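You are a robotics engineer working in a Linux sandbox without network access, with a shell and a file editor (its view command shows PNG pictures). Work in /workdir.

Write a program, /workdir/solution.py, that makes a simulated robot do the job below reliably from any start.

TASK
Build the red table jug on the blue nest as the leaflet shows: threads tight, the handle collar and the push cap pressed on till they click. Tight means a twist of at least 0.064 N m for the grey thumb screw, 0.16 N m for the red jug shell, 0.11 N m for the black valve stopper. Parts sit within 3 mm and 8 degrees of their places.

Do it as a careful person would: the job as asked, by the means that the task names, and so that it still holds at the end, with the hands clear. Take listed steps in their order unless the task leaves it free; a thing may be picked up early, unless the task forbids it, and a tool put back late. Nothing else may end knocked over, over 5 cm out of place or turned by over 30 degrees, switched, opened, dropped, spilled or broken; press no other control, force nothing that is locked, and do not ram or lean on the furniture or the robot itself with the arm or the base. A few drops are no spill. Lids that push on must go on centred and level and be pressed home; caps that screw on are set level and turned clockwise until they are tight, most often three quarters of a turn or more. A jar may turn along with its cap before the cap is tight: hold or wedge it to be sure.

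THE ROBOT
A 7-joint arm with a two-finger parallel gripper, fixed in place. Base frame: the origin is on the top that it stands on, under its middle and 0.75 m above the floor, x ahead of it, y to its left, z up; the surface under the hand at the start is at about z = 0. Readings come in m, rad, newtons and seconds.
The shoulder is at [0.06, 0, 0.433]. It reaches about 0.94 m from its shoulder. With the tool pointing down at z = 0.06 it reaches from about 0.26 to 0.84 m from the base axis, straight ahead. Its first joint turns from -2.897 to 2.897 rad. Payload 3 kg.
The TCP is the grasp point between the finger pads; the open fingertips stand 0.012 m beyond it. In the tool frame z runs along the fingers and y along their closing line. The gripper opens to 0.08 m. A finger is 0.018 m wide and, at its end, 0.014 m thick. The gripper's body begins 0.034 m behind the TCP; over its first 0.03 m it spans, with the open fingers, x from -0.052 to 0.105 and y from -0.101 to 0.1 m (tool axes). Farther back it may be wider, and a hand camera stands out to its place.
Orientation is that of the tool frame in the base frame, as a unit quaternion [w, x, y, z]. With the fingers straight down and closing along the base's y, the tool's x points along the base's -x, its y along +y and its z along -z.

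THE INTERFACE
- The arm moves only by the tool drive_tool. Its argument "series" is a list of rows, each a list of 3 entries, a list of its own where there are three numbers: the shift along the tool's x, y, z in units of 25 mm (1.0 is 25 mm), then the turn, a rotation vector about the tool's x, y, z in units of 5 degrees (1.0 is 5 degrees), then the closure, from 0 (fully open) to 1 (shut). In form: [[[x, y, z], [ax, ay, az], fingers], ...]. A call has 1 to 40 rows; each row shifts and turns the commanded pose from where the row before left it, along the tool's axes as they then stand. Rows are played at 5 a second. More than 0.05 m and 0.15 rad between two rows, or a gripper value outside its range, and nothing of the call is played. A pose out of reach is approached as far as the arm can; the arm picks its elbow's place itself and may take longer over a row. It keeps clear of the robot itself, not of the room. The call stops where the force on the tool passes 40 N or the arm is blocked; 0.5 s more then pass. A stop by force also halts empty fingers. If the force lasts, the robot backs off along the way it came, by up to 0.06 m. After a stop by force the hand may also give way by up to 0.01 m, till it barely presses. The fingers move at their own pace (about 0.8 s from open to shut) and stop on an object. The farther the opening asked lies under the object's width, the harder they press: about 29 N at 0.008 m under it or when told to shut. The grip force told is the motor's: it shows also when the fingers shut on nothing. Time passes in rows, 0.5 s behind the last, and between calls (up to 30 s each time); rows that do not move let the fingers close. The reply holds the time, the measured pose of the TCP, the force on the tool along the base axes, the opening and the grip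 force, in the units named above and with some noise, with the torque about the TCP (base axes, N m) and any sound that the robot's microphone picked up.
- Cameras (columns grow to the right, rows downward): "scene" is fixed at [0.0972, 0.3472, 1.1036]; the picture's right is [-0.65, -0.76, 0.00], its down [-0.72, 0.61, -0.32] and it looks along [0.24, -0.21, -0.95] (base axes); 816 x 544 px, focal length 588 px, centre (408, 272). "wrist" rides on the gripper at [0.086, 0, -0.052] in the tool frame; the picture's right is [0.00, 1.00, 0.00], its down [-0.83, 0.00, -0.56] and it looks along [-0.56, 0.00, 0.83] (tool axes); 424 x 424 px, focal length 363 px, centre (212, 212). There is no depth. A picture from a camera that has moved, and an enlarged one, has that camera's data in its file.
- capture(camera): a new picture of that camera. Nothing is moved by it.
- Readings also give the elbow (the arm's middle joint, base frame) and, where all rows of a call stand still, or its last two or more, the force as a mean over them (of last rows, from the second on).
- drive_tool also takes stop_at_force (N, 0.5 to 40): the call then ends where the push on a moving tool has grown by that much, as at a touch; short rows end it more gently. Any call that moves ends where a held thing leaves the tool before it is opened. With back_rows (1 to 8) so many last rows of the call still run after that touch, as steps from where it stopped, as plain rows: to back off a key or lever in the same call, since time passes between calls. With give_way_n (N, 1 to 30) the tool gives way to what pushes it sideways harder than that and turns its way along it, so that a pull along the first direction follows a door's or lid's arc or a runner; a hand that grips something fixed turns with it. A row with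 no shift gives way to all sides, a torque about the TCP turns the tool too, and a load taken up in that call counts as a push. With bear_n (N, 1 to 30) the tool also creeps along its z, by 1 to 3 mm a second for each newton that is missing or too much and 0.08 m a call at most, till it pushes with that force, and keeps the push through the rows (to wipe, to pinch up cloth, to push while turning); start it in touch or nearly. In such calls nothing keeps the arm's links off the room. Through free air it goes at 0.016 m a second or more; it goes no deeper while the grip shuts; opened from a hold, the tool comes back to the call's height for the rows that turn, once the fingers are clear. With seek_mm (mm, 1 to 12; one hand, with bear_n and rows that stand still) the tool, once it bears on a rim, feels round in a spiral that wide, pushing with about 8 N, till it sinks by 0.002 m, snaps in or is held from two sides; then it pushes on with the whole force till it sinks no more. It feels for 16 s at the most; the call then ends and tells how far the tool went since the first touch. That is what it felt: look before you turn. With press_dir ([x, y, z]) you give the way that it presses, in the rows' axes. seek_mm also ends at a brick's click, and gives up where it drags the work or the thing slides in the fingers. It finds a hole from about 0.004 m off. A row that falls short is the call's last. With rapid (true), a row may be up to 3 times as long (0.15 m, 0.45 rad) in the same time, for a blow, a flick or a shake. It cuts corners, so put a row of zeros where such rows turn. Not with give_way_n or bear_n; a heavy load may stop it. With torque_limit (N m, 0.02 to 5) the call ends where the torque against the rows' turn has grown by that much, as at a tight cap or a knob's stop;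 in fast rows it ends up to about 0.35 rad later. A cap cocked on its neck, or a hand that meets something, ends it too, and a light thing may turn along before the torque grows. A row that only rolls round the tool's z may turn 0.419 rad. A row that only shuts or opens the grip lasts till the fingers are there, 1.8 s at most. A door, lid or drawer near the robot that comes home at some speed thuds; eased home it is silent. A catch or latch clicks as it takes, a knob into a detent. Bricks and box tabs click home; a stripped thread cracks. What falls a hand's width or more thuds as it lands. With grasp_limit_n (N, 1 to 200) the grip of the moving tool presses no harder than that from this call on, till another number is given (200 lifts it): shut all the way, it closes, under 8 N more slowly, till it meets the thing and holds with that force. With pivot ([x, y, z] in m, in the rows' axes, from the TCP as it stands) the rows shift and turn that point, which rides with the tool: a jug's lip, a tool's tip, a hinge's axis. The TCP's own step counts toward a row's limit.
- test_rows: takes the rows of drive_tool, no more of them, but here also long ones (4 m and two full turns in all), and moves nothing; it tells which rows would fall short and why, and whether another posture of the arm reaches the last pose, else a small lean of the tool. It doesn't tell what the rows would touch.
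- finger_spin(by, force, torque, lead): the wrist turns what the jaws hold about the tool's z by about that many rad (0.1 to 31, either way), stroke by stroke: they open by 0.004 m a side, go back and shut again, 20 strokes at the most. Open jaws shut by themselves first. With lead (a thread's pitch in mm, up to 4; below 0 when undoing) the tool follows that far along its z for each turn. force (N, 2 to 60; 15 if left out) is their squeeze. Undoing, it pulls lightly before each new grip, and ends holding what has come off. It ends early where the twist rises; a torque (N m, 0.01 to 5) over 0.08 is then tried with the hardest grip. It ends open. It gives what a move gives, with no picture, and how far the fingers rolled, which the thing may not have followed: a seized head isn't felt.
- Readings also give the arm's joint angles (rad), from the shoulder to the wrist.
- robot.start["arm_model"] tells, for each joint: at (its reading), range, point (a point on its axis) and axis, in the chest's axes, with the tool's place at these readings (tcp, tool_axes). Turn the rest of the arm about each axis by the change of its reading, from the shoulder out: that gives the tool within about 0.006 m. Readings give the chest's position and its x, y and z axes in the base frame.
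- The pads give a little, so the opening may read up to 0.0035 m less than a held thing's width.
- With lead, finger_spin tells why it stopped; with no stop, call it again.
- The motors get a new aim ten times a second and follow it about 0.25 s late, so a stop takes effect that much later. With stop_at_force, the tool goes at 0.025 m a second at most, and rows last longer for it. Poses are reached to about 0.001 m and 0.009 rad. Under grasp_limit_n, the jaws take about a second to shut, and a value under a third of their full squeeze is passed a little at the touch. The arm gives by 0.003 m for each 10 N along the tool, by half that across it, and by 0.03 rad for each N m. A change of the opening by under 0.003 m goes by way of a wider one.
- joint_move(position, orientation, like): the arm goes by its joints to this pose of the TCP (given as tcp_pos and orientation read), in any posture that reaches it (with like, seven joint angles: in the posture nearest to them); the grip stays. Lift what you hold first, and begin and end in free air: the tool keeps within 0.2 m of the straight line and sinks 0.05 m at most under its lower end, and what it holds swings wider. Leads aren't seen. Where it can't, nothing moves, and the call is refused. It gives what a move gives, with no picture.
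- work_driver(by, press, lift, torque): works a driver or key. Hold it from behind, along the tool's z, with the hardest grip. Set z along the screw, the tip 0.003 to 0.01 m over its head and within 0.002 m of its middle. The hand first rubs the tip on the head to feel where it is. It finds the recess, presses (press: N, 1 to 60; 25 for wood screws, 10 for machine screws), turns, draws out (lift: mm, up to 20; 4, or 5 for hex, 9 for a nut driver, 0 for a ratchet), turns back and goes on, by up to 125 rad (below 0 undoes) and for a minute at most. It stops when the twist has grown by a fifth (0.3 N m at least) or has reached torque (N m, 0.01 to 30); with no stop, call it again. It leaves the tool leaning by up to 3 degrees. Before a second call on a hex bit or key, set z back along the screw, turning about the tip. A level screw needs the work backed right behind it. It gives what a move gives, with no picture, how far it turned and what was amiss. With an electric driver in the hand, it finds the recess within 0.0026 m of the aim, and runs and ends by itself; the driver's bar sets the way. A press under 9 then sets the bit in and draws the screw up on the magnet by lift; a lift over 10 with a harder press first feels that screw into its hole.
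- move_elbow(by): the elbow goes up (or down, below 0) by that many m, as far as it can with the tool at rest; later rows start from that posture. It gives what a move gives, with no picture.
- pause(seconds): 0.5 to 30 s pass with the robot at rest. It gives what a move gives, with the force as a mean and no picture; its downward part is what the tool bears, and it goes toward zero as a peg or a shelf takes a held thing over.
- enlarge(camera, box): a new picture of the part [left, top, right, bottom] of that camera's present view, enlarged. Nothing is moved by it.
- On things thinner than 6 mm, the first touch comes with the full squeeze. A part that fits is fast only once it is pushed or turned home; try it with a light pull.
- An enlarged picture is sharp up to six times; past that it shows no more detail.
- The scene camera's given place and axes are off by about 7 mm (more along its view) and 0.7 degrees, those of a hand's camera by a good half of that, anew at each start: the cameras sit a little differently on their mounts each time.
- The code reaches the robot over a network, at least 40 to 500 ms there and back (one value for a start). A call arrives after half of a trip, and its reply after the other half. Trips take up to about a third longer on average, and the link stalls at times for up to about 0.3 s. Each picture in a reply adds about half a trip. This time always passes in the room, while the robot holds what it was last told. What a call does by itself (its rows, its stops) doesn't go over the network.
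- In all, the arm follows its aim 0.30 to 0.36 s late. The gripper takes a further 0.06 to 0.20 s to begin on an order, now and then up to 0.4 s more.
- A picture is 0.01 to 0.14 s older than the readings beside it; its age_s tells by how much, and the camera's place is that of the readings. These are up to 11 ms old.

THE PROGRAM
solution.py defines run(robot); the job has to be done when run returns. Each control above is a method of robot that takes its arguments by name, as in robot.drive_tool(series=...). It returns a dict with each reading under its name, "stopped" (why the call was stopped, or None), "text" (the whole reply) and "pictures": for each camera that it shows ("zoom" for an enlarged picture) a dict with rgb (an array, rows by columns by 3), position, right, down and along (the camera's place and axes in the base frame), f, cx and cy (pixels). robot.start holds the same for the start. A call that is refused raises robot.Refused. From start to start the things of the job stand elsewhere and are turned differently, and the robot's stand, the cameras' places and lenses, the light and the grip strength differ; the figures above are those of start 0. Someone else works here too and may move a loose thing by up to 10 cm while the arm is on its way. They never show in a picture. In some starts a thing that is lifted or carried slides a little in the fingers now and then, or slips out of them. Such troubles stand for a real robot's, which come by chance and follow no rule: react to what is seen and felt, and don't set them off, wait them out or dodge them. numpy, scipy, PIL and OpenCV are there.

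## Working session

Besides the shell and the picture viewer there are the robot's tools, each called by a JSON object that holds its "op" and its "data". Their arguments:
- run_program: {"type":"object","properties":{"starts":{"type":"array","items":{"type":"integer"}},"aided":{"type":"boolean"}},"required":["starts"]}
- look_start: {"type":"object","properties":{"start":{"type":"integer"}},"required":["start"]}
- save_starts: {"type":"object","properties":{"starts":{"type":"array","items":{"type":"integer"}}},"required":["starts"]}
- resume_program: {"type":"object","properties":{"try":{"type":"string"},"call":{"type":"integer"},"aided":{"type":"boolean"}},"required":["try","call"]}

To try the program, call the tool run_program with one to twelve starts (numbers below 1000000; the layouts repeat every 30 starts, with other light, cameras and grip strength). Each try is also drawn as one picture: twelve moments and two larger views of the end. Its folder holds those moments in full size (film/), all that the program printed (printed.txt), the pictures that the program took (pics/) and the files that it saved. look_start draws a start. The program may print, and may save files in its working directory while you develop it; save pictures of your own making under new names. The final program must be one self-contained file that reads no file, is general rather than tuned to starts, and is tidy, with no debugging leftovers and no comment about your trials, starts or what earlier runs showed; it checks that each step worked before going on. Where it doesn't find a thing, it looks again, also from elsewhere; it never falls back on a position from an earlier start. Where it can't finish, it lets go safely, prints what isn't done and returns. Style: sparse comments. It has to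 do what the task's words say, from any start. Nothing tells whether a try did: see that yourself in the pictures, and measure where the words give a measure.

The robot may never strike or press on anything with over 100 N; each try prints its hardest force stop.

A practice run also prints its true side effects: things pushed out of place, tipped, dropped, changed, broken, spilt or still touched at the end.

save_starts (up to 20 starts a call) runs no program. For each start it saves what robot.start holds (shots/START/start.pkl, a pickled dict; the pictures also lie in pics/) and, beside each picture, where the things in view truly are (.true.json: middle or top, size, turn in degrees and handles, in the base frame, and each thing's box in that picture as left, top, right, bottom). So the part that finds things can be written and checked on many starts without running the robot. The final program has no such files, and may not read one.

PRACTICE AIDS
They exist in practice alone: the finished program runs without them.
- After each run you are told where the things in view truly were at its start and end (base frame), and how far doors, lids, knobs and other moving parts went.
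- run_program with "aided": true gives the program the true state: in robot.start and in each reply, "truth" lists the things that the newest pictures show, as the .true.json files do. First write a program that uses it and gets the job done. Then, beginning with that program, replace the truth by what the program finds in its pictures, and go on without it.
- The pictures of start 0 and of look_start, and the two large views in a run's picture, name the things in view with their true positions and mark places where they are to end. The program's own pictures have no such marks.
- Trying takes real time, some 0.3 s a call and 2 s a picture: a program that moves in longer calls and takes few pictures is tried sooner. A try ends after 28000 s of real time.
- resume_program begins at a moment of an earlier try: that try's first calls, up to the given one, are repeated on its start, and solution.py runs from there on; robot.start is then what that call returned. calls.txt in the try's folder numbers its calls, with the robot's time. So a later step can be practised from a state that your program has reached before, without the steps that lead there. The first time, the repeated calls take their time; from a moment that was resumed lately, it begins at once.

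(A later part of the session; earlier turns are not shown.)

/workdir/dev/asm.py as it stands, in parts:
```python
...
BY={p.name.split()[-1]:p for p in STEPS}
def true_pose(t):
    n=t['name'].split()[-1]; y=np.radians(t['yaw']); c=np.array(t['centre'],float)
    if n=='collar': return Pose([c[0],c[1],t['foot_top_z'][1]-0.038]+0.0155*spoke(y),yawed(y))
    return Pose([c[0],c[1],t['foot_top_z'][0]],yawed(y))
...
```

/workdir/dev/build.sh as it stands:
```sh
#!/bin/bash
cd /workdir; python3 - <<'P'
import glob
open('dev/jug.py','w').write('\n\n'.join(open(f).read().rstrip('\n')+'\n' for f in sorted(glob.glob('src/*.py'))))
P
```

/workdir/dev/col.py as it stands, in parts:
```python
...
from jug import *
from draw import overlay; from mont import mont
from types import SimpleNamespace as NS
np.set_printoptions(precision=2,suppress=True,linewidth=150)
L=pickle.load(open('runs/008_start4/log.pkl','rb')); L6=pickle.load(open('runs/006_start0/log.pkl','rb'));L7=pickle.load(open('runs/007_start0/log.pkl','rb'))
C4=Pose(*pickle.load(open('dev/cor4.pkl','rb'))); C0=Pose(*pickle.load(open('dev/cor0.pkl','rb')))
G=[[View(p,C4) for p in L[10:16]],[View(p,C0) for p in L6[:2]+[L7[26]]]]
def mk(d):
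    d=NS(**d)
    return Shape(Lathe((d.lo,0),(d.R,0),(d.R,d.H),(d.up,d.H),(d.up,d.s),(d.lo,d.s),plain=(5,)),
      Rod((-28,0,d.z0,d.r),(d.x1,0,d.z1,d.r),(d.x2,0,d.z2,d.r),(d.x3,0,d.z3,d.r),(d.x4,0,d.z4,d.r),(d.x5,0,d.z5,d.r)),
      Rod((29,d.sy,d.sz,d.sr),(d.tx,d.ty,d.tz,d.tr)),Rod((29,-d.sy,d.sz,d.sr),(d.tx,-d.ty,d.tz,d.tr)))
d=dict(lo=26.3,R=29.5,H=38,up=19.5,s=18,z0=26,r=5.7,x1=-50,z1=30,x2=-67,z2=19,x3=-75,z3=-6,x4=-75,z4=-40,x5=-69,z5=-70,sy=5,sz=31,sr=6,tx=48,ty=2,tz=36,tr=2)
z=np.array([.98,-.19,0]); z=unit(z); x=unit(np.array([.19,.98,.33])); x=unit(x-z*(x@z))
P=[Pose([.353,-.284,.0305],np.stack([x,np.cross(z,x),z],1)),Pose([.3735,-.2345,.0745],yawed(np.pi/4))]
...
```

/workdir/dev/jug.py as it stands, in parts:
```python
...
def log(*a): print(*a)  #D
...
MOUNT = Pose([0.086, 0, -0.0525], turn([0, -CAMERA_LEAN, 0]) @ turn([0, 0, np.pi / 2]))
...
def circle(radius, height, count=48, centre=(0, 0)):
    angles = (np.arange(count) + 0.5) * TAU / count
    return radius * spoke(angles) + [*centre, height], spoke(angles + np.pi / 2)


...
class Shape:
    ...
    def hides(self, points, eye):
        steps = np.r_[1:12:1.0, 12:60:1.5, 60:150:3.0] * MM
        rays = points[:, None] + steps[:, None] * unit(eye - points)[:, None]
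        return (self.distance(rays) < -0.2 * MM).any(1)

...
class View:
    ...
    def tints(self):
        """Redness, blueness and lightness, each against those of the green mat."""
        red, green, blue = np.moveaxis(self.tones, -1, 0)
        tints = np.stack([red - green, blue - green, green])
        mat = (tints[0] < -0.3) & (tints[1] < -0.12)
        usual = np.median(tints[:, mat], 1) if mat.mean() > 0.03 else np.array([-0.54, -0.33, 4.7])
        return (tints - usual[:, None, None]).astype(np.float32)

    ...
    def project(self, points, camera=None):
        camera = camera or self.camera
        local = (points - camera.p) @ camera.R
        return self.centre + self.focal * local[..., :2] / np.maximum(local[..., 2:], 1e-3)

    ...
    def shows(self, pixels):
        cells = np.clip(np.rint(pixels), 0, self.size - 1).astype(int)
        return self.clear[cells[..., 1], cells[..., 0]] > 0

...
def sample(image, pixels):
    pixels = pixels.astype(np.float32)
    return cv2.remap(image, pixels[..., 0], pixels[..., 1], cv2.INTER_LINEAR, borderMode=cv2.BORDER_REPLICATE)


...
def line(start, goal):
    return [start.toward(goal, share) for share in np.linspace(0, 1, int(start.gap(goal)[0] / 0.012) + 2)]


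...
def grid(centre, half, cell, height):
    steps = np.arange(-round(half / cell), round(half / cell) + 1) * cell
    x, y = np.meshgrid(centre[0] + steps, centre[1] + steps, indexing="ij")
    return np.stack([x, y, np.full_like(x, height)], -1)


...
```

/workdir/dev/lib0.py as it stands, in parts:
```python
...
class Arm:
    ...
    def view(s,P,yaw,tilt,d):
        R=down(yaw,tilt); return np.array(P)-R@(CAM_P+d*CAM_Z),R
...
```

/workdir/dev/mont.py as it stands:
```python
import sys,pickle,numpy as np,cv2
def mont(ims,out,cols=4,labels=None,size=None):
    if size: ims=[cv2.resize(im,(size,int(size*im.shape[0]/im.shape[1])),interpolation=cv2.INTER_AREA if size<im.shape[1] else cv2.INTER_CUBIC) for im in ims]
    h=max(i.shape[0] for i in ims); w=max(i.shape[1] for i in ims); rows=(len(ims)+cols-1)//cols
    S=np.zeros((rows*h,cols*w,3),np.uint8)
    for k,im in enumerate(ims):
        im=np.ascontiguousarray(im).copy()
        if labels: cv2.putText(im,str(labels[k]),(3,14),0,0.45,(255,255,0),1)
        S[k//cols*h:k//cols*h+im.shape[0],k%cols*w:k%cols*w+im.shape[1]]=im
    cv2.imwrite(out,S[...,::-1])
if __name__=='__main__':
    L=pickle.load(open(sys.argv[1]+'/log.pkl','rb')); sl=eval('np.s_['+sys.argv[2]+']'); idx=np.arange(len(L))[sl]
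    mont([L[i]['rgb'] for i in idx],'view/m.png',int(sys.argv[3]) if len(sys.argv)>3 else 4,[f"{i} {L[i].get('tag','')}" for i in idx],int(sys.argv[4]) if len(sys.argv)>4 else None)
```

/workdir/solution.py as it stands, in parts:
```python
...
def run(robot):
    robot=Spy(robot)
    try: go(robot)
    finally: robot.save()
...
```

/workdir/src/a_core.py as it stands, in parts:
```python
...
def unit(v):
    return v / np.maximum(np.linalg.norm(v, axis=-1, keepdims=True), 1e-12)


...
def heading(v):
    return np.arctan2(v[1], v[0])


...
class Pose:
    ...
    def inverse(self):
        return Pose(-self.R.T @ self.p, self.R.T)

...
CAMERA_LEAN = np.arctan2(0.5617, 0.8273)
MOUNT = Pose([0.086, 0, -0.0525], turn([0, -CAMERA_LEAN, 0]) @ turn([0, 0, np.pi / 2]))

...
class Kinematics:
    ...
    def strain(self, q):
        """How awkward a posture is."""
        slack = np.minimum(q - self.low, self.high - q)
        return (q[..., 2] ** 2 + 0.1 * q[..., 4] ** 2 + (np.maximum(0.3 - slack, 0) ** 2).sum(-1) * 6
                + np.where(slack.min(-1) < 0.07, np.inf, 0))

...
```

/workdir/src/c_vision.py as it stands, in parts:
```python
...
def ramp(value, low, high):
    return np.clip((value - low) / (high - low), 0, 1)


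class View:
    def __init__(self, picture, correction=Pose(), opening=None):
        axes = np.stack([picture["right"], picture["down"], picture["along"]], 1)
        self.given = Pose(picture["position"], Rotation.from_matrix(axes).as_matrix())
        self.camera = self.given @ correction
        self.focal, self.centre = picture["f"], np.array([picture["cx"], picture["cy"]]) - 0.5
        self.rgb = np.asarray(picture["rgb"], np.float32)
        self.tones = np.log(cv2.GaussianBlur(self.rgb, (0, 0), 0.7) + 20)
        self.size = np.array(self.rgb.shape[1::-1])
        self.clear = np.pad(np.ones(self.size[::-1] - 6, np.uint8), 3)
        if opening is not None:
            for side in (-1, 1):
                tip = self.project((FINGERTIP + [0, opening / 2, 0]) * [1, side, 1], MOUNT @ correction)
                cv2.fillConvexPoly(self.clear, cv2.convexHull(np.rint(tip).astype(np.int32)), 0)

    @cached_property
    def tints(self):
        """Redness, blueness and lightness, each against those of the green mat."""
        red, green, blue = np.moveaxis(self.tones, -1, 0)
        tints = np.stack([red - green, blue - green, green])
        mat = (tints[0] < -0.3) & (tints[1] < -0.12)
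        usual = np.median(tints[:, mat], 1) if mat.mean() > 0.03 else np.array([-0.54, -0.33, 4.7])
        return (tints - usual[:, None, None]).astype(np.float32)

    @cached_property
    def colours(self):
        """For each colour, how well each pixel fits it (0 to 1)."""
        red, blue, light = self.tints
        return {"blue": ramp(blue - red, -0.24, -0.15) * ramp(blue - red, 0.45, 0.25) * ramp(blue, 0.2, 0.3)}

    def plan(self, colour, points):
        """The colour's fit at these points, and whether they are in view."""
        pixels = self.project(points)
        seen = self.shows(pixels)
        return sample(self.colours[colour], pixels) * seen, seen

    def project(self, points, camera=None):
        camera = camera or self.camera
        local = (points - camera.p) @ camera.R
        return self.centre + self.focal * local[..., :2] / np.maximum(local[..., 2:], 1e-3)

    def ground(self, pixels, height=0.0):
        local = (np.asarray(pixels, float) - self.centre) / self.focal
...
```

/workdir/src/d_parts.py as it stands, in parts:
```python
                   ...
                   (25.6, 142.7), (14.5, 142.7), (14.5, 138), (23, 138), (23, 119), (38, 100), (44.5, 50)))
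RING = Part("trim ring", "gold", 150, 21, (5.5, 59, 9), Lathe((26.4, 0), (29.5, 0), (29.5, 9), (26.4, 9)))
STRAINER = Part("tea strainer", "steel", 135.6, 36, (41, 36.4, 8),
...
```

View /workdir/runs/021_start11/film.png

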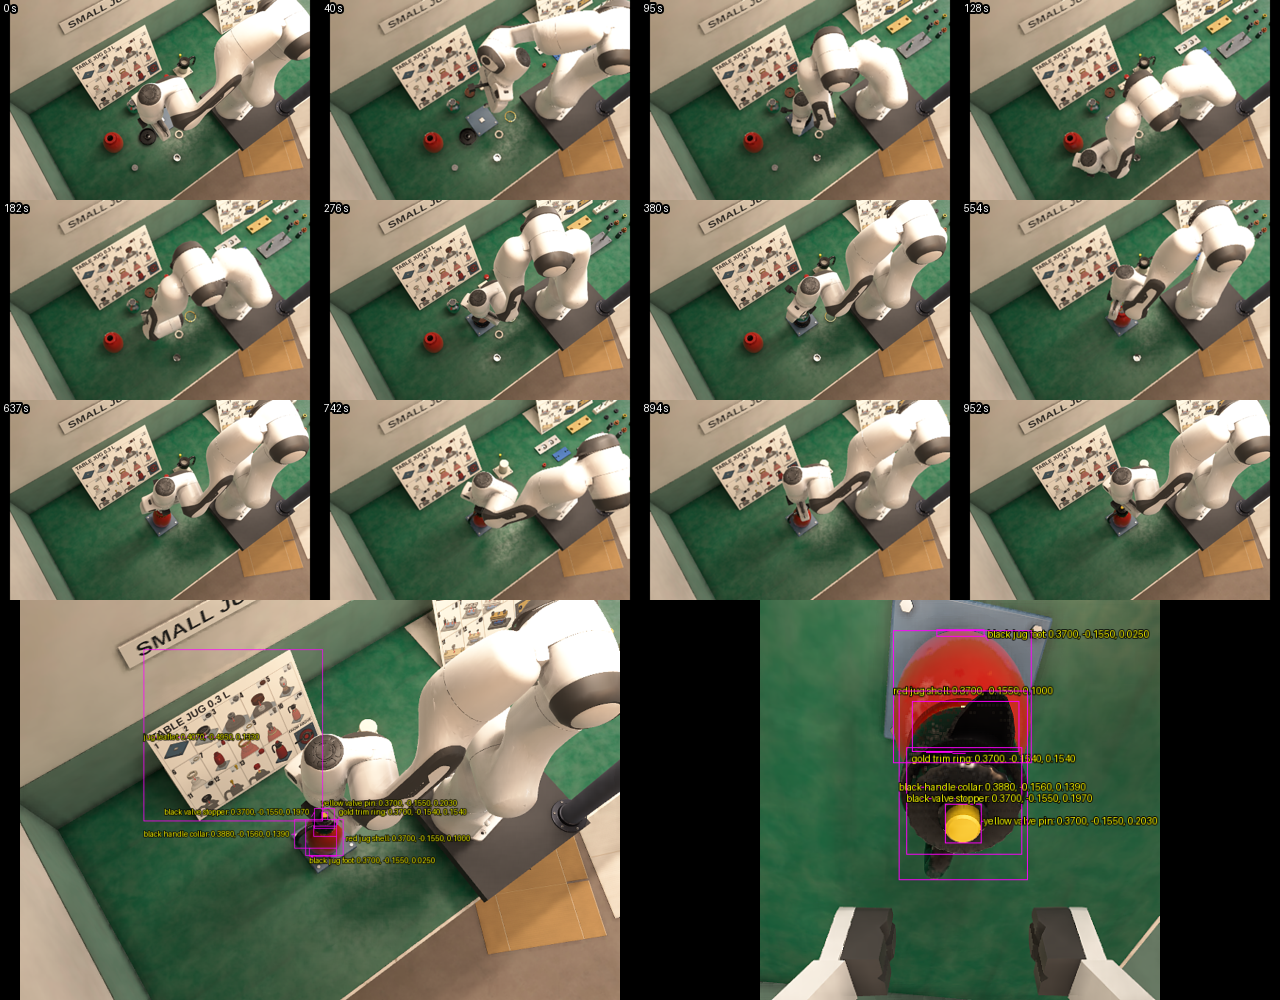

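```bash
cd /workdir; grep -n -i "stop\|block" runs/021_start11/calls.txt | head; awk '$2>512 && $2<560' runs/021_start11/calls.txt | tr '\n' ';'; echo; grep -v "^held\|^sight\|^plan" runs/021_start0/printed.txt | cut -c1-160 | head -50; python3 - <<'E'
import sys; sys.path.insert(0,'/workdir/dev')
from ex import *
for n in (0,11):
    L=pickle.load(open(f'/workdir/runs/021_start{n}/log.pkl','rb'))
    for l in L[::9]:
        v=View(l); t=v.given@MOUNT.inverse(); print(n,l['tag'][:8],(np.array(l['tcp'])-t.p)*1000,round(heading(-t.R[:,0]),1),np.round(l['tcp'],2))
    print([(i,l['tag'][-6:]) for i,l in enumerate(L) if i==0 or l['tag']!=L[i-1]['tag']])
E
```

```text
334 512.4 s drive_tool;335 512.6 s enlarge;336 516.0 s joint_move;337 517.1 s drive_tool;338 517.4 s enlarge;339 518.9 s capture;340 519.2 s capture;341 521.2 s drive_tool;342 526.4 s joint_move;343 528.2 s drive_tool;344 528.4 s enlarge;345 530.9 s drive_tool;346 531.1 s enlarge;347 533.3 s drive_tool;348 534.4 s drive_tool;349 535.8 s drive_tool;350 536.9 s drive_tool;351 538.0 s drive_tool;352 539.3 s drive_tool;353 539.5 s capture;354 541.1 s drive_tool;355 541.3 s capture;356 545.1 s drive_tool;357 554.3 s drive_tool;358 557.0 s drive_tool;359 558.1 s drive_tool;360 558.4 s capture;361 559.7 s drive_tool;
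nest [0.438 0.085 0.   ] 0.93106276
[np.float32(0.84), np.float32(0.58), np.float32(0.93), np.float32(0.46), np.float32(0.93), np.float32(0.63)]
cal [0.442 0.081 0.   ] 0.7764565166397832 [-0.001  0.007 -0.004] [ 0.01  -0.009  0.004] 0.7773900788797067
cal2 [0.442 0.081 0.001] [-0.003  0.004 -0.   ] 0.7768257513585187
===== jug foot 49.4
entry False [442.992  80.992  12.557] [ 1.8 -1.4  0.8]
down True [443.005  81.029  12.156] [ 1.2 -0.4 -0.1]
bear5: t=82.4 p=[442.9  81.2  35.6] F=[ 1.  -2.4  4.4] T=[0.07, 0.12, 0.08] w=29.9 stop= {}
    [443.023  81.072  12.056]
inspect jug foot [442.757  81.811  10.97 ] top [443.6    82.461  37.349] tilt 2.31 yaw 134.5 0.5
   truth foot [0.442, 0.082, 0.025] 134.0 0 [0.012, 0.038]
===== thumb screw 92.6
the thumb screw has moved
entry False [443.191  82.545  31.564] [-1.2  0.2  3.2]
down True [442.791  82.245  29.164] [-0.4 -0.5  1.3]
bear5: t=134.3 p=[442.5  81.8  54.8] F=[-3.6 -2.8  4.6] T=[0.0, 0.0, 0.0] w=30.7 stop= {}
    [442.811  82.197  29.064]
inspect thumb screw [443.049  81.467  28.887] top [442.517  82.201  53.871] tilt 2.08 yaw 44.1 0.51
   truth screw [0.442, 0.082, 0.042] 45.0 0 [0.029, 0.054]
[ 0.208  0.592 -0.014  2.609 -0.086 -0.056 -2.506]
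stroke 4.26: t=161.6 p=[443.   82.1  52.1] F=[-0.3  0.6  4. ] T=[0.01, 0.05, 0.05] w=30.6 stop= {}
stroke 8.51: t=176.5 p=[443.1  81.2  49. ] F=[0.4 0.1 4.6] T=[-0.02, 0.01, 0.01] w=30.7 stop= {}
stroke 12.39: t=191.3 p=[442.5  81.   47.7] F=[ 1.2 -0.3 -0.2] T=[-0.07, -0.03, -0.06] w=30.9 stop=stopped in row 19: the torque grew by the amount asked; the  
   static -0.125 [ 0.47 -0.19  0.55] 0.0477 -1.094
inspect thumb screw [442.023  81.428  24.532] top [442.859  81.326  49.518] tilt 1.93 yaw 44.2 0.5
   truth screw [0.442, 0.081, 0.038] 57.0 0 [0.025, 0.05]
===== cushion 202.8
entry False [441.639  81.828  45.825] [ 0.3 -0.2  0. ]
down True [441.739  81.828  45.725] [ 0.4 -1.2  0.7]
bear5: t=241.2 p=[441.9  82.4  62. ] F=[-0.4  0.1  4. ] T=[0.01, 0.05, -0.01] w=56.3 stop= {}
    [441.739  81.828  45.625]
inspect cushion [442.089  81.249  45.468] top [441.854  81.406  64.866] tilt 0.84 yaw 14.5 0.58
   truth cushion [0.441, 0.081, 0.055] 15.0 0 [0.045, 0.064]
===== glass liner 250.1
entry False [442.139  80.923  60.618] [-0.1 -0.2 -0.7]
down True [441.339  80.923  52.318] [-0.6 -0.4  0.3]
bear5: t=283.1 p=[441.9  81.1 159.7] F=[-0.7 -0.3  3. ] T=[-0.03, 0.03, -0.02] w=37.9 stop= {}
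    [441.539  81.023  52.318]
inspect glass liner [440.832  82.368  52.067] top [440.918  80.934 164.258] tilt 0.73 yaw 45.0 0.51
   truth liner [0.44, 0.081, 0.108] 45.0 0 [0.052, 0.164]
===== neck gasket 292.6
entry False [442.041  80.744 158.062] [-0.3  0.9  0.3]
down True [441.841  80.944 157.562] [-0.3  0.   0.9]
bear5: t=325.5 p=[441.9  81.2 171.7] F=[-0.7 -0.4  3.9] T=[-0.05, 0.05, 0.01] w=43.5 stop= {}
    [442.105  81.091 157.361]
inspect neck gasket [442.362  81.248 157.064] top [442.279  81.208 167.664] tilt 0.5 yaw -45.6 0.55
   truth gasket [0.442, 0.081, 0.162] -46.0 0 [0.156, 0.167]
===== jug shell 334.6
entry False [443.131  83.365 160.095] [-1.   1.4 -1. ]
down True [444.941  84.175  33.297] [-0.2 -1.6  1. ]
0 nest [-0.347 -0.297  0.039] 0.2 [0.34 0.07 0.34]
0 nest [-0.988 -0.481 -0.214] 2.6 [0.44 0.08 0.15]
0 jug foot [ 361.01  -268.518 -892.977] 2.4 [0.45 0.09 0.11]
0 thumb sc [-0.887  0.139 -0.011] 2.6 [0.43 0.09 0.13]
0 cushion [-0.934 -0.572 -0.175] -1.9 [0.73 0.27 0.02]
0 glass li [-0.601  0.11   0.199] 1.0 [0.63 0.08 0.11]
0 neck gas [-0.489 -0.41   0.038] -0.3 [ 0.54 -0.02  0.02]
0 jug shel [-0.945 -0.345  0.181] 2.8 [0.83 0.14 0.14]
0 jug shel [-0.494  0.174  0.047] 1.0 [0.45 0.09 0.24]
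[(0, 'nest'), (10, 'g foot'), (19, ' screw'), (34, 'ushion'), (43, ' liner'), (52, 'gasket'), (61, ' shell')]
11 nest [ 0.638 -0.679 -0.078] 0.0 [ 0.38 -0.    0.4 ]
11 nest [ 0.089 -1.243 -0.321] -1.4 [ 0.37 -0.16  0.15]
11 jug foot [ 0.169 -0.617  0.134] 0.5 [ 0.38 -0.15  0.11]
11 thumb sc [ 0.147 -1.     0.049] -1.3 [ 0.37 -0.16  0.13]
11 cushion [ 0.101 -1.079  0.037] -2.2 [ 0.33 -0.32  0.02]
11 glass li [-0.387 -0.957  0.138] -1.8 [ 0.46 -0.29  0.11]
11 neck gas [-0.041 -0.96  -0.214] -1.3 [ 0.34 -0.04  0.02]
11 jug shel [ 0.031 -1.211 -0.   ] -1.9 [ 0.65 -0.19  0.14]
11 jug shel [ 0.562 -0.79  -0.217] -0.6 [ 0.38 -0.16  0.24]
11 trim rin [ 0.241 -0.376  0.098] 1.3 [ 0.37 -0.15  0.23]
11 tea stra [ 0.244 -0.205  0.099] 1.3 [ 0.37 -0.15  0.25]
11 handle c [-0.025 -0.249  0.352] 1.3 [ 0.37 -0.15  0.26]
11 valve st [ 0.128 -1.098  0.158] -1.3 [ 0.37 -0.16  0.28]
11 valve pi [ 0.396 -0.732 -0.325] -1.3 [ 0.06 -0.41  0.06]
11 push cap [ 0.603 -0.782 -0.13 ] -0.8 [ 0.2  -0.35  0.07]
[(0, 'nest'), (12, 'g foot'), (21, ' screw'), (34, 'ushion'), (43, ' liner'), (52, 'gasket'), (61, ' shell'), (74, 'm ring'), (83, 'rainer'), (92, 'collar'), (101, 'topper'), (114, 've pin'), (123, 'sh cap')]
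```

```bash
cd /workdir; tail -5 runs/021_start0/calls.txt; ls runs/021_start0 runs/021_start0/film; python3 - <<'E'
import sys; sys.path.insert(0,'/workdir/dev')
from ex import *
for n in (0,11):
    L=[l for l in pickle.load(open(f'/workdir/runs/021_start{n}/log.pkl','rb')) if l['cam']=='wrist']
    A=[];b=[]
    for l in L:
        v=View(l); t=v.given@MOUNT.inverse(); A.append(np.c_[np.eye(3),t.R]); b.append(np.array(l['tcp'])-t.p)
    A=np.vstack(A); b=np.concatenate(b)*1000; x=np.linalg.lstsq(A,b,rcond=1e-3)[0]; print(x,(b-A@x).reshape(-1,3).std(0))
    if n==11:
        for l in L:
            if l['tag']=='trim ring': print(l['time'],l['tcp'],l['q'],round(heading(-(View(l).given@MOUNT.inverse()).R[:,0]),2))
E
```

```text
352 495.5 s capture
353 495.8 s capture
354 497.2 s drive_tool
355 502.0 s joint_move
356 504.0 s drive_tool
runs/021_start0:
calls.txt
extra.pkl
film
film.png
log.pkl
pics
printed.txt
solution.py

runs/021_start0/film:
00_0s.png
01_26s.png
02_72s.png
03_94s.png
04_113s.png
05_143s.png
06_191s.png
07_227s.png
08_281s.png
09_336s.png
10_461s.png
11_504s.png
[-0.745 -0.229 -0.646 -0.345  0.017 -0.657] [0.163 0.178 0.174]
[ 0.045 -0.642 -0.525 -0.346  0.013 -0.547] [0.173 0.169 0.186]
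528.2 [0.2325, -0.0858, 0.0672] [-0.033, 0.529, -0.152, 2.752, 2.595, 0.157, 0.024] -2.79
530.9 [0.2309, -0.0861, 0.0371] [0.017, 0.653, -0.188, 2.705, 2.646, 0.241, 0.0] -2.79
539.3 [0.2322, -0.0857, 0.0163] [0.019, 0.735, -0.183, 2.656, 2.655, 0.272, 0.01] -2.8
541.1 [0.232, -0.0857, 0.0357] [0.012, 0.658, -0.18, 2.697, 2.632, 0.234, 0.023] -2.8
558.1 [0.3706, -0.1539, 0.2023] [-0.913, -0.052, 0.473, 2.892, 0.068, 0.298, 0.024] -0.53
577.4 [0.3771, -0.1595, 0.2288] [-0.478, -0.103, 0.012, 2.803, 0.012, 0.539, 0.052] -0.53
582.0 [0.3731, -0.1473, 0.2294] [-0.408, -0.157, -0.035, 2.899, -0.276, 0.396, -1.461] 1.27
582.0 [0.3731, -0.1473, 0.2294] [-0.408, -0.157, -0.035, 2.899, -0.276, 0.396, -1.461] 1.27
```

View /workdir/runs/021_start0/film.png

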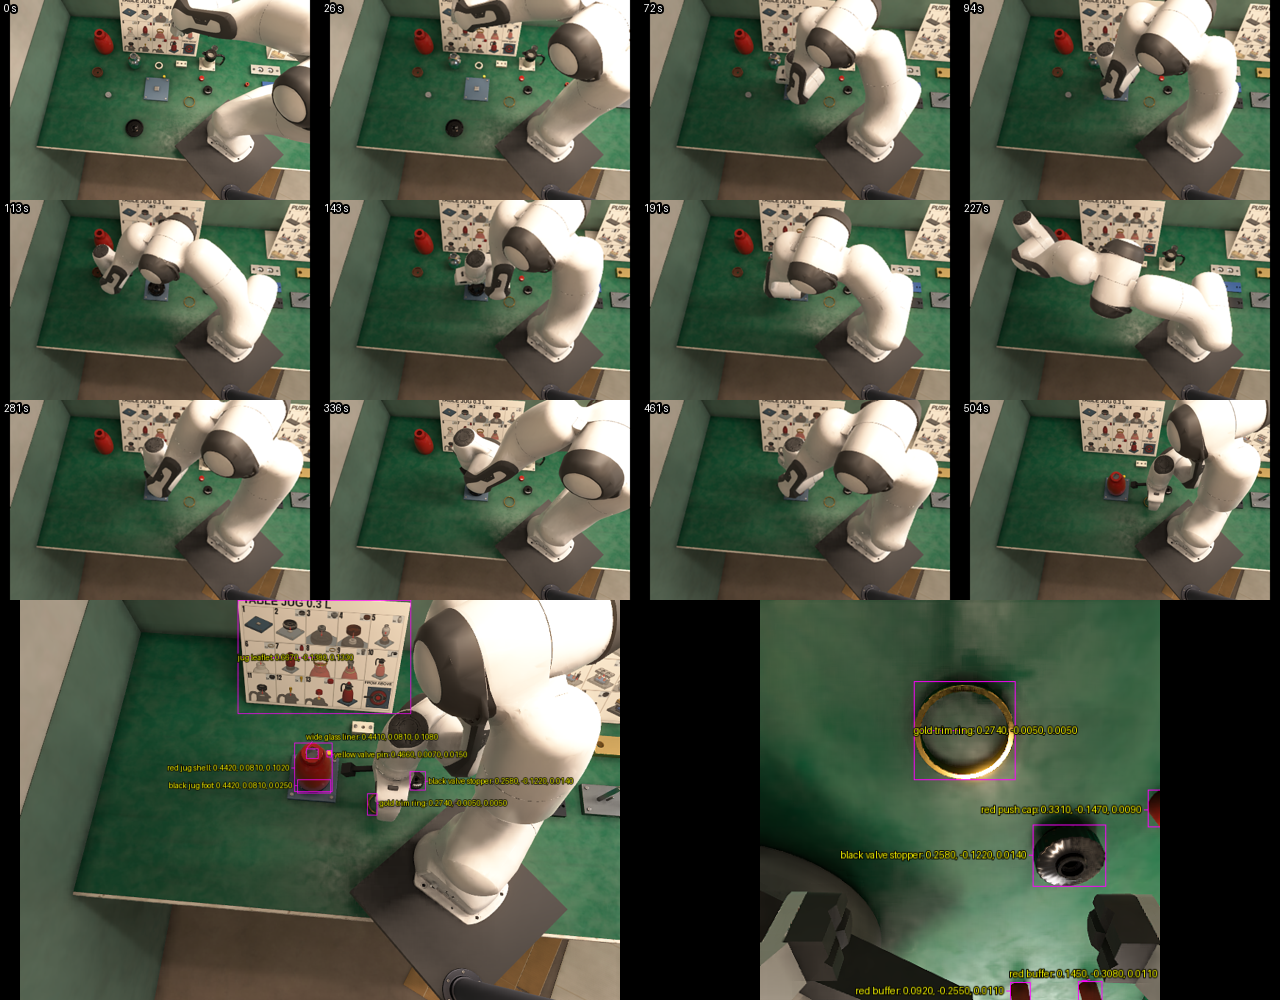

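```bash
cd /workdir
cat > dev/data.py <<'E'
from asm import *
import glob
LAY=pickle.load(open('/workdir/dev/layouts.pkl','rb'))
def load(run):
    L=pickle.load(open(run+'/log.pkl','rb')); X=pickle.load(open(run+'/extra.pkl','rb'))
    cor=Pose(*X['cor']); V=[View(l,cor,l['width']) for l in L if l['cam']=='wrist']
    return V,Pose(*X['B']),LAY[int(run.split('start')[1])%30],X
RUNS=sorted(r.rsplit('/',1)[0] for r in glob.glob('/workdir/runs/019*/log.pkl'))
E
cat > /tmp/a.py <<'E'
import sys; sys.path.insert(0,'/workdir/dev')
from data import *
import matplotlib; matplotlib.use('Agg'); import matplotlib.pyplot as plt
D={}
for r in RUNS:
    V,B,T,X=load(r)
    for n,p in BY.items():
        if n=='collar': continue
        P=true_pose(T[n]); S=p.shape; sk=S.skin
        for v in V:
            if not v.shows(v.project(P.p)): continue
            eye=P.inverse()@v.camera.p
            # interior of silhouette
            pts=sk[~S.hides(sk,eye)]; side=np.linalg.svd((eye-S.middle)[None])[2][1:]
            ok=np.all([S.hides(pts+d*1.3*MM-unit(eye-pts)*4*MM,eye) for d in np.r_[side,-side]],0)
            px=v.project(P@pts[ok]); px=px[v.shows(px)]
            if len(px): D.setdefault(n,[]).append(np.stack([sample(t,px[None])[0] for t in v.tints],1))
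    for v in V:
        g=grid(B@[-.15,0,0],.3,.02,0).reshape(-1,3); g=g[np.min([np.linalg.norm(g[:,:2]-t['centre'][:2],axis=1) for t in T.values()]+[np.linalg.norm(g-B.p,axis=1),np.linalg.norm(g,axis=1)-.25,(g-B.p)@-B.R[:,1]+.3],0)>.14]
        w=B@np.array([[x,.443,z] for x in np.arange(-.5,-.35,.02) for z in (.02,.05,.08)]+[[-.572,y,z] for y in np.arange(0,.4,.04) for z in (.02,.05,.08)])
        for n,g in (('mat',g),('wall',w),('nest',B@grid((.03,0),.012,.004,.012).reshape(-1,3))):
            px=v.project(g); px=px[v.shows(px)]
            if len(px): D.setdefault(n,[]).append(np.stack([sample(t,px[None])[0] for t in v.tints],1))
fig,ax=plt.subplots(4,7,figsize=(21,12))
for k,(n,d) in enumerate(D.items()):
    d=np.concatenate(d); d=d[np.random.permutation(len(d))[:2500]]
    a=ax[k//7*2,k%7]; a.scatter(d[:,0],d[:,1],s=2,c=d[:,2],vmin=-1.5,vmax=1,cmap='jet'); a.set(xlim=(-.4,2.2),ylim=(-1.2,.8),title=n+' red/blue'); a.grid()
    a=ax[k//7*2+1,k%7]; a.scatter(d[:,0],d[:,2],s=2); a.set(xlim=(-.4,2.2),ylim=(-1.8,1.3),title='red/light'); a.grid()
plt.tight_layout(); plt.savefig('/workdir/view/m.png',dpi=90)
E
python3 /tmp/a.py
```

```text
Traceback (most recent call last):
  File "/tmp/a.py", line 3, in <module>
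    import matplotlib; matplotlib.use('Agg'); import matplotlib.pyplot as plt
    ^^^^^^^^^^^^^^^^^
ModuleNotFoundError: No module named 'matplotlib'
```

View /workdir/view/m.png

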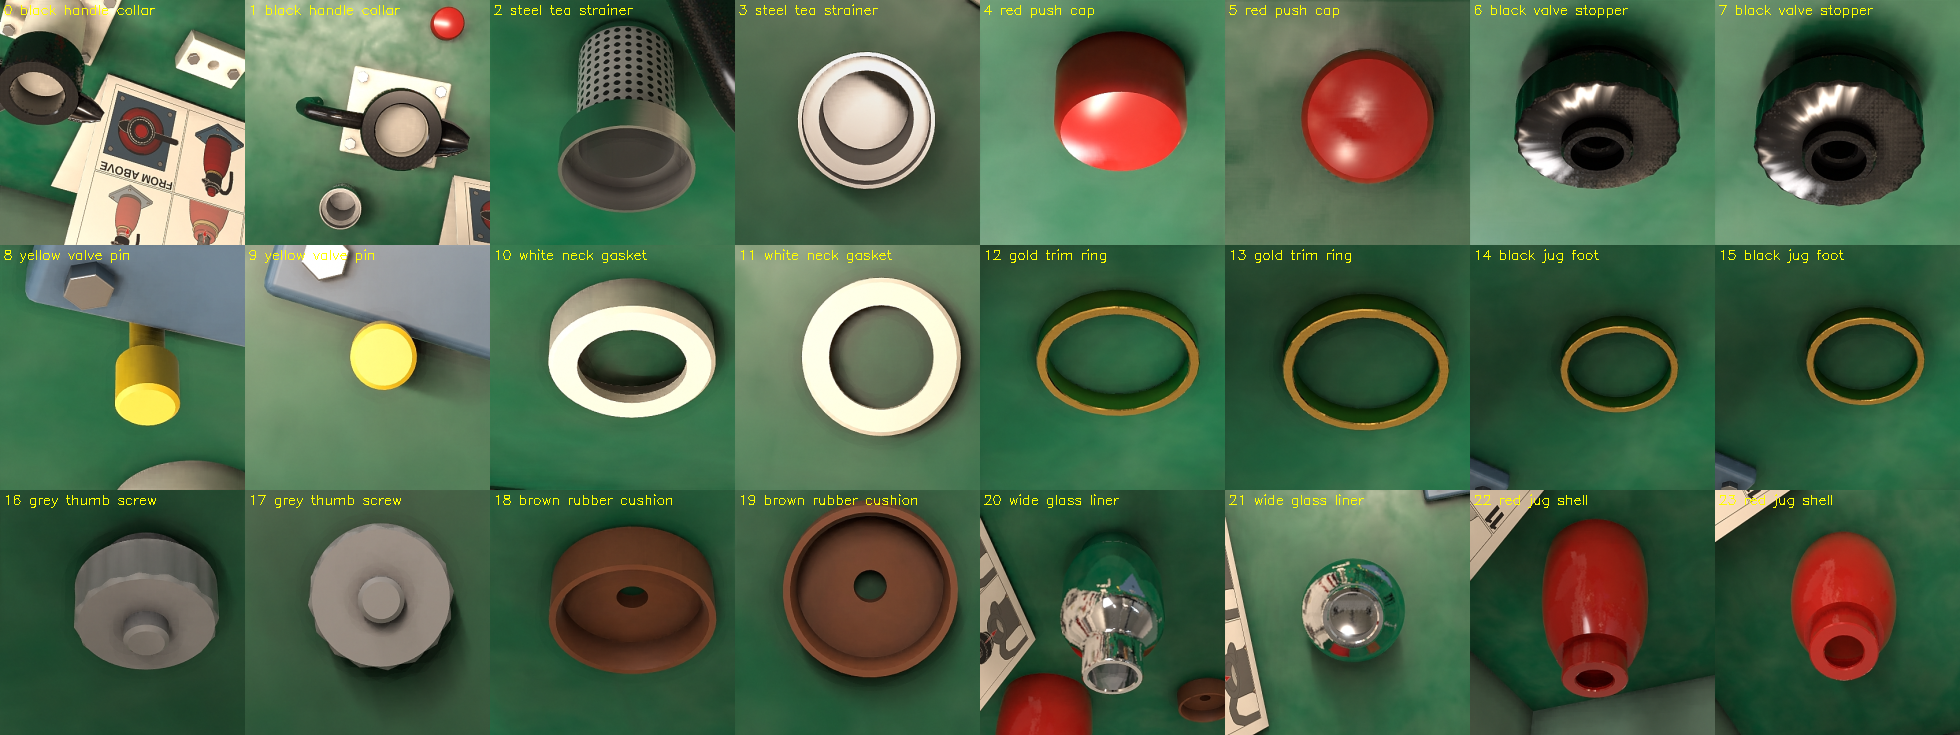

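```bash
cd /workdir; python3 - <<'E'
s=open('/tmp/a.py').read().replace("import matplotlib; matplotlib.use('Agg'); import matplotlib.pyplot as plt\n","")
s=s[:s.index('fig,ax')]+'''
from mont import mont
pickle.dump(D,open('/tmp/tints.pkl','wb'))
def sc(x,y,yl):
    im=np.full((260,260,3),30,np.uint8); X=lambda x:((x+.4)*100); Y=lambda y:260-(y-yl[0])/(yl[1]-yl[0])*260
    for g in np.arange(-2,2.5,.5): cv2.line(im,(int(X(g)),0),(int(X(g)),260),(70+90*int(g==0),)*3); cv2.line(im,(0,int(Y(g))),(260,int(Y(g))),(70+90*int(g==0),)*3)
    im[np.clip(Y(y),0,259).astype(int),np.clip(X(x),0,259).astype(int)]=(255,120,0); return im
A=[];Bs=[];N=[]
for n,d in D.items():
    d=np.concatenate(d); d=d[np.random.permutation(len(d))[:3000]]; A.append(sc(d[:,0],d[:,1],(-1.2,.8))); Bs.append(sc(d[:,0],d[:,2],(-1.8,1.3))); N.append(n)
    print(n,np.percentile(d,[10,50,90],axis=0).T.round(2).tolist() if 0 else np.percentile(d,[10,50,90],axis=0).T.ravel().round(2))
mont(A[:7]+Bs[:7]+A[7:]+Bs[7:],'/workdir/view/m.png',7,[n+' blue' for n in N[:7]]+[n+' light' for n in N[:7]]+[n+' blue' for n in N[7:]]+[n+' light' for n in N[7:]])
'''
open('/tmp/a.py','w').write(s)
E
python3 /tmp/a.py
```

```text
foot [ 0.41  0.56  0.62  0.14  0.24  0.31 -1.61 -1.08 -0.37]
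screw [0.5  0.56 0.6  0.23 0.26 0.28 0.   0.3  0.52]
cushion [ 0.78  0.89  0.98 -0.    0.05  0.11 -0.73 -0.41 -0.17]
liner [-0.41  0.33  0.61 -0.03  0.15  0.27 -0.4  -0.1   0.45]
gasket [ 0.44  0.54  0.6   0.1   0.18  0.26 -0.31  0.64  0.8 ]
shell [ 1.3   1.64  1.81  0.02  0.1   0.19 -0.95 -0.73 -0.37]
ring [-0.01  0.4   0.65 -0.58 -0.35 -0.14 -0.76 -0.44  0.16]
strainer [ 0.26  0.52  0.61  0.1   0.21  0.26 -0.51 -0.23  0.35]
stopper [ 0.36  0.56  0.63  0.12  0.22  0.27 -1.14 -0.65  0.1 ]
pin [ 0.43  0.58  0.7  -0.95 -0.51 -0.11 -0.22  0.55  0.8 ]
cap [ 0.82  1.42  1.69  0.05  0.16  0.21 -1.07 -0.47  0.17]
mat [-0.16 -0.02  0.28 -0.03 -0.    0.06 -0.09  0.03  0.27]
nest [0.35 0.41 0.45 0.34 0.38 0.41 0.03 0.2  0.36]
wall [ 0.29  0.32  0.4   0.12  0.14  0.17 -0.12  0.11  0.36]
```

View /workdir/view/m.png

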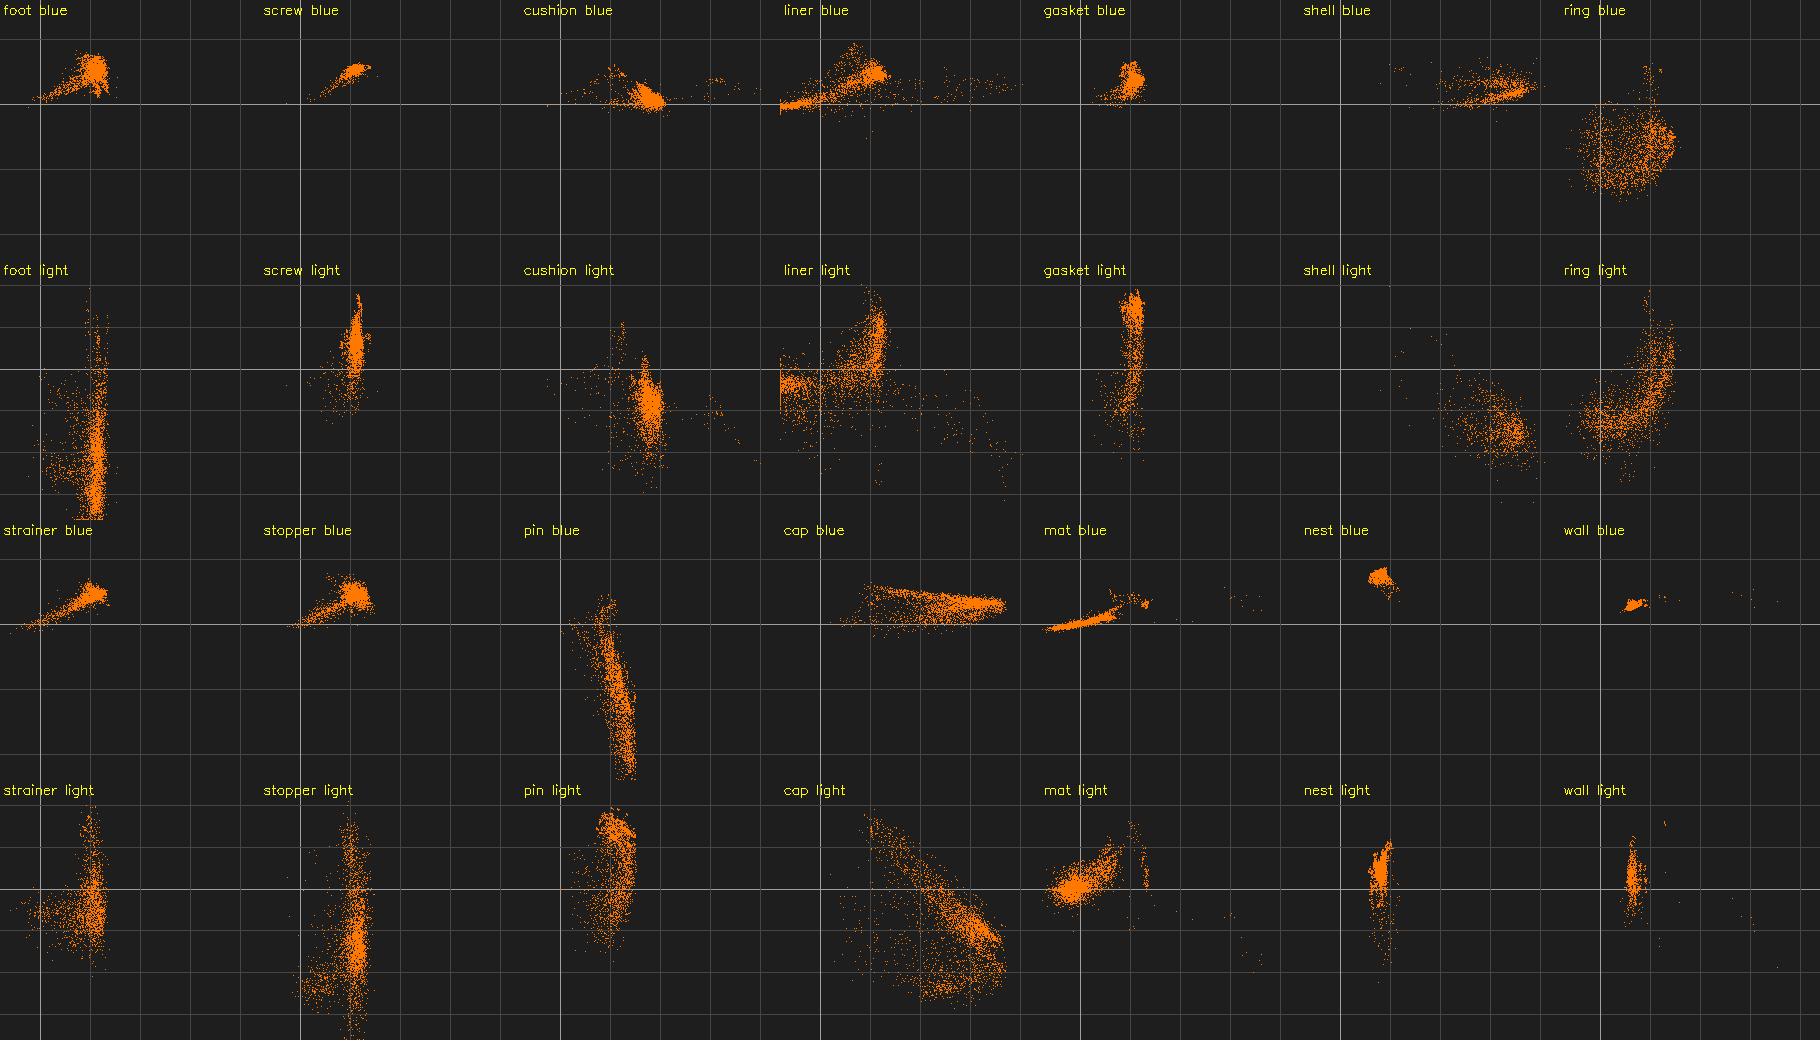

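```bash
cd /workdir; python3 - <<'E'
s=open('src/c_vision.py').read()
a=s.index('    @cached_property\n    def tints'); b=s.index('    def project(')
s=s[:a]+'''    @cached_property
    def tints(self):
        """Redness, blueness and lightness, each against those of the green mat."""
        red, green, blue = np.moveaxis(self.tones, -1, 0)
        tints = np.stack([red - green, blue - green, green])
        mat = (tints[0] < -0.3) & (tints[1] < -0.12)
        usual = np.median(tints[:, mat], 1) if mat.mean() > 0.03 else np.array([-0.54, -0.33, 4.7])
        return (tints - usual[:, None, None]).astype(np.float16)

    def colour(self, name):
        """How well each pixel fits a colour, from 0 to 1."""
        return COLOURS[name](*self.tints.astype(np.float32)) * self.clear

    def plan(self, name, points):
        """The colour's fit at these points, and whether they are in view."""
        pixels = self.project(points)
        seen = self.shows(pixels)
        return sample(self.colour(name), pixels) * seen, seen

'''+s[b:]
s=s.replace('''class View:''','''def band(value, a, b, c, d):
    return ramp(value, a, b) * ramp(value, d, c)


def neutral(red, blue):
    return band(red, 0.3, 0.43, 0.7, 0.82) * band(blue - 0.2 * red, 0.0, 0.06, 0.22, 0.29)


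COLOURS = {
    "mat": lambda red, blue, light: band(blue - 0.2 * red, -0.1, -0.06, 0.035, 0.06) * ramp(red, 0.5, 0.4) * ramp(light, -1, -0.7),
    "blue": lambda red, blue, light: band(blue - red, -0.24, -0.15, 0.25, 0.45) * ramp(blue, 0.2, 0.3),
    "black": lambda red, blue, light: np.maximum(ramp(light, -0.45, -0.8) * ramp(red, 0.85, 0.7) * ramp(blue, -0.1, 0),
                                                 neutral(red, blue) * ramp(light, 0.5, -0.5)),
    "grey": lambda red, blue, light: neutral(red, blue) * band(light, -0.6, -0.2, 0.6, 1.2),
    "white": lambda red, blue, light: neutral(red, blue) * ramp(light, -0.3, 0.4),
    "steel": lambda red, blue, light: neutral(red, blue) * ramp(light, -1, -0.5),
    "brown": lambda red, blue, light: band(red, 0.6, 0.75, 1.05, 1.25) * band(blue, -0.15, -0.05, 0.14, 0.24),
    "red": lambda red, blue, light: ramp(red + 0.5 * np.maximum(light, 0), 0.85, 1.15) * ramp(blue, -0.2, -0.05),
    "yellow": lambda red, blue, light: ramp(blue - 0.2 * red, -0.08, -0.22),
}


class View:''',1)
open('src/c_vision.py','w').write(s)
s=open('src/a_core.py').read()
s=s.replace("MOUNT = Pose([0.086, 0","MOUNT = Pose([0.0863, 0").replace('''        return (q[..., 2] ** 2 + 0.1 * q[..., 4] ** 2 + (np.maximum(0.3 - slack, 0) ** 2).sum(-1) * 6
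                + np.where(slack.min(-1) < 0.07, np.inf, 0))''','''        return (q[..., 2] ** 2 + 0.1 * q[..., 4] ** 2 + (np.maximum(0.3 - slack, 0) ** 2).sum(-1) * 6
                + np.where((slack.min(-1) < 0.07) | (np.abs(q[..., 4]) > 2), np.inf, 0))''')
open('src/a_core.py','w').write(s)
E
sed -i 's/"trim ring", "gold"/"trim ring", "yellow"/' src/d_parts.py; dev/build.sh; cat > /tmp/a.py <<'E'
import sys; sys.path.insert(0,'/workdir/dev')
from data import *
from mont import mont
ims=[];ms=[]
for r in RUNS:
    V,B,T,X=load(r); g=B@grid((0,0),.75,.004,0)
    M=[v.plan('mat',g) for v in V]; n=sum(m[1].astype(int) for m in M); mat=np.max([cv2.blur(m[0],(2,2)) for m in M],0)
    im=np.stack([(1-mat)*(n>0),mat*.6,np.minimum(n,5)/12],-1); im=np.rot90((im*255).astype(np.uint8)).copy()
    for t in T.values():
        p=B.inverse()@t['centre']; cv2.circle(im,(int(188+p[0]*250),int(188-p[1]*250)),2,(255,255,255),-1)
    p=B.inverse().p; cv2.circle(im,(int(188+p[0]*250),int(188-p[1]*250)),6,(0,0,255),-1)
    cv2.line(im,(0,188-111),(20,188-111),(255,255,0)); cv2.line(im,(188-143,0),(188-143,20),(255,255,0))
    ims.append(im[40:330]); 
    print(r[-3:],np.std([[np.median(t[v.colour('mat')>.5]) for t in (v.tones[...,0]-v.tones[...,1],v.tones[...,2]-v.tones[...,1],v.tones[...,1])] for v in V],0), np.median([[np.median(t[v.colour('mat')>.5]) for t in (v.tones[...,0]-v.tones[...,1],v.tones[...,2]-v.tones[...,1],v.tones[...,1])] for v in V],0))
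mont(ims,'/workdir/view/m.png',4,[r[-3:] for r in RUNS],490)
E
python3 /tmp/a.py
```

```text
rt1 [0.055 0.014 0.105] [-0.31  -0.351  4.639]
t11 [0.063 0.014 0.102] [-0.448 -0.299  4.78 ]
t23 [0.064 0.015 0.124] [-0.404 -0.304  4.732]
t26 [0.067 0.017 0.135] [-0.423 -0.334  4.759]
t28 [0.056 0.013 0.074] [-0.412 -0.276  4.599]
rt3 [0.077 0.019 0.097] [-0.436 -0.302  4.777]
rt5 [0.054 0.015 0.127] [-0.442 -0.281  4.812]
rt6 [0.061 0.016 0.108] [-0.442 -0.308  4.757]
rt7 [0.054 0.014 0.114] [-0.425 -0.315  4.697]
rt8 [0.063 0.015 0.117] [-0.401 -0.29   4.909]
rt9 [0.064 0.017 0.14 ] [-0.425 -0.294  4.937]
```

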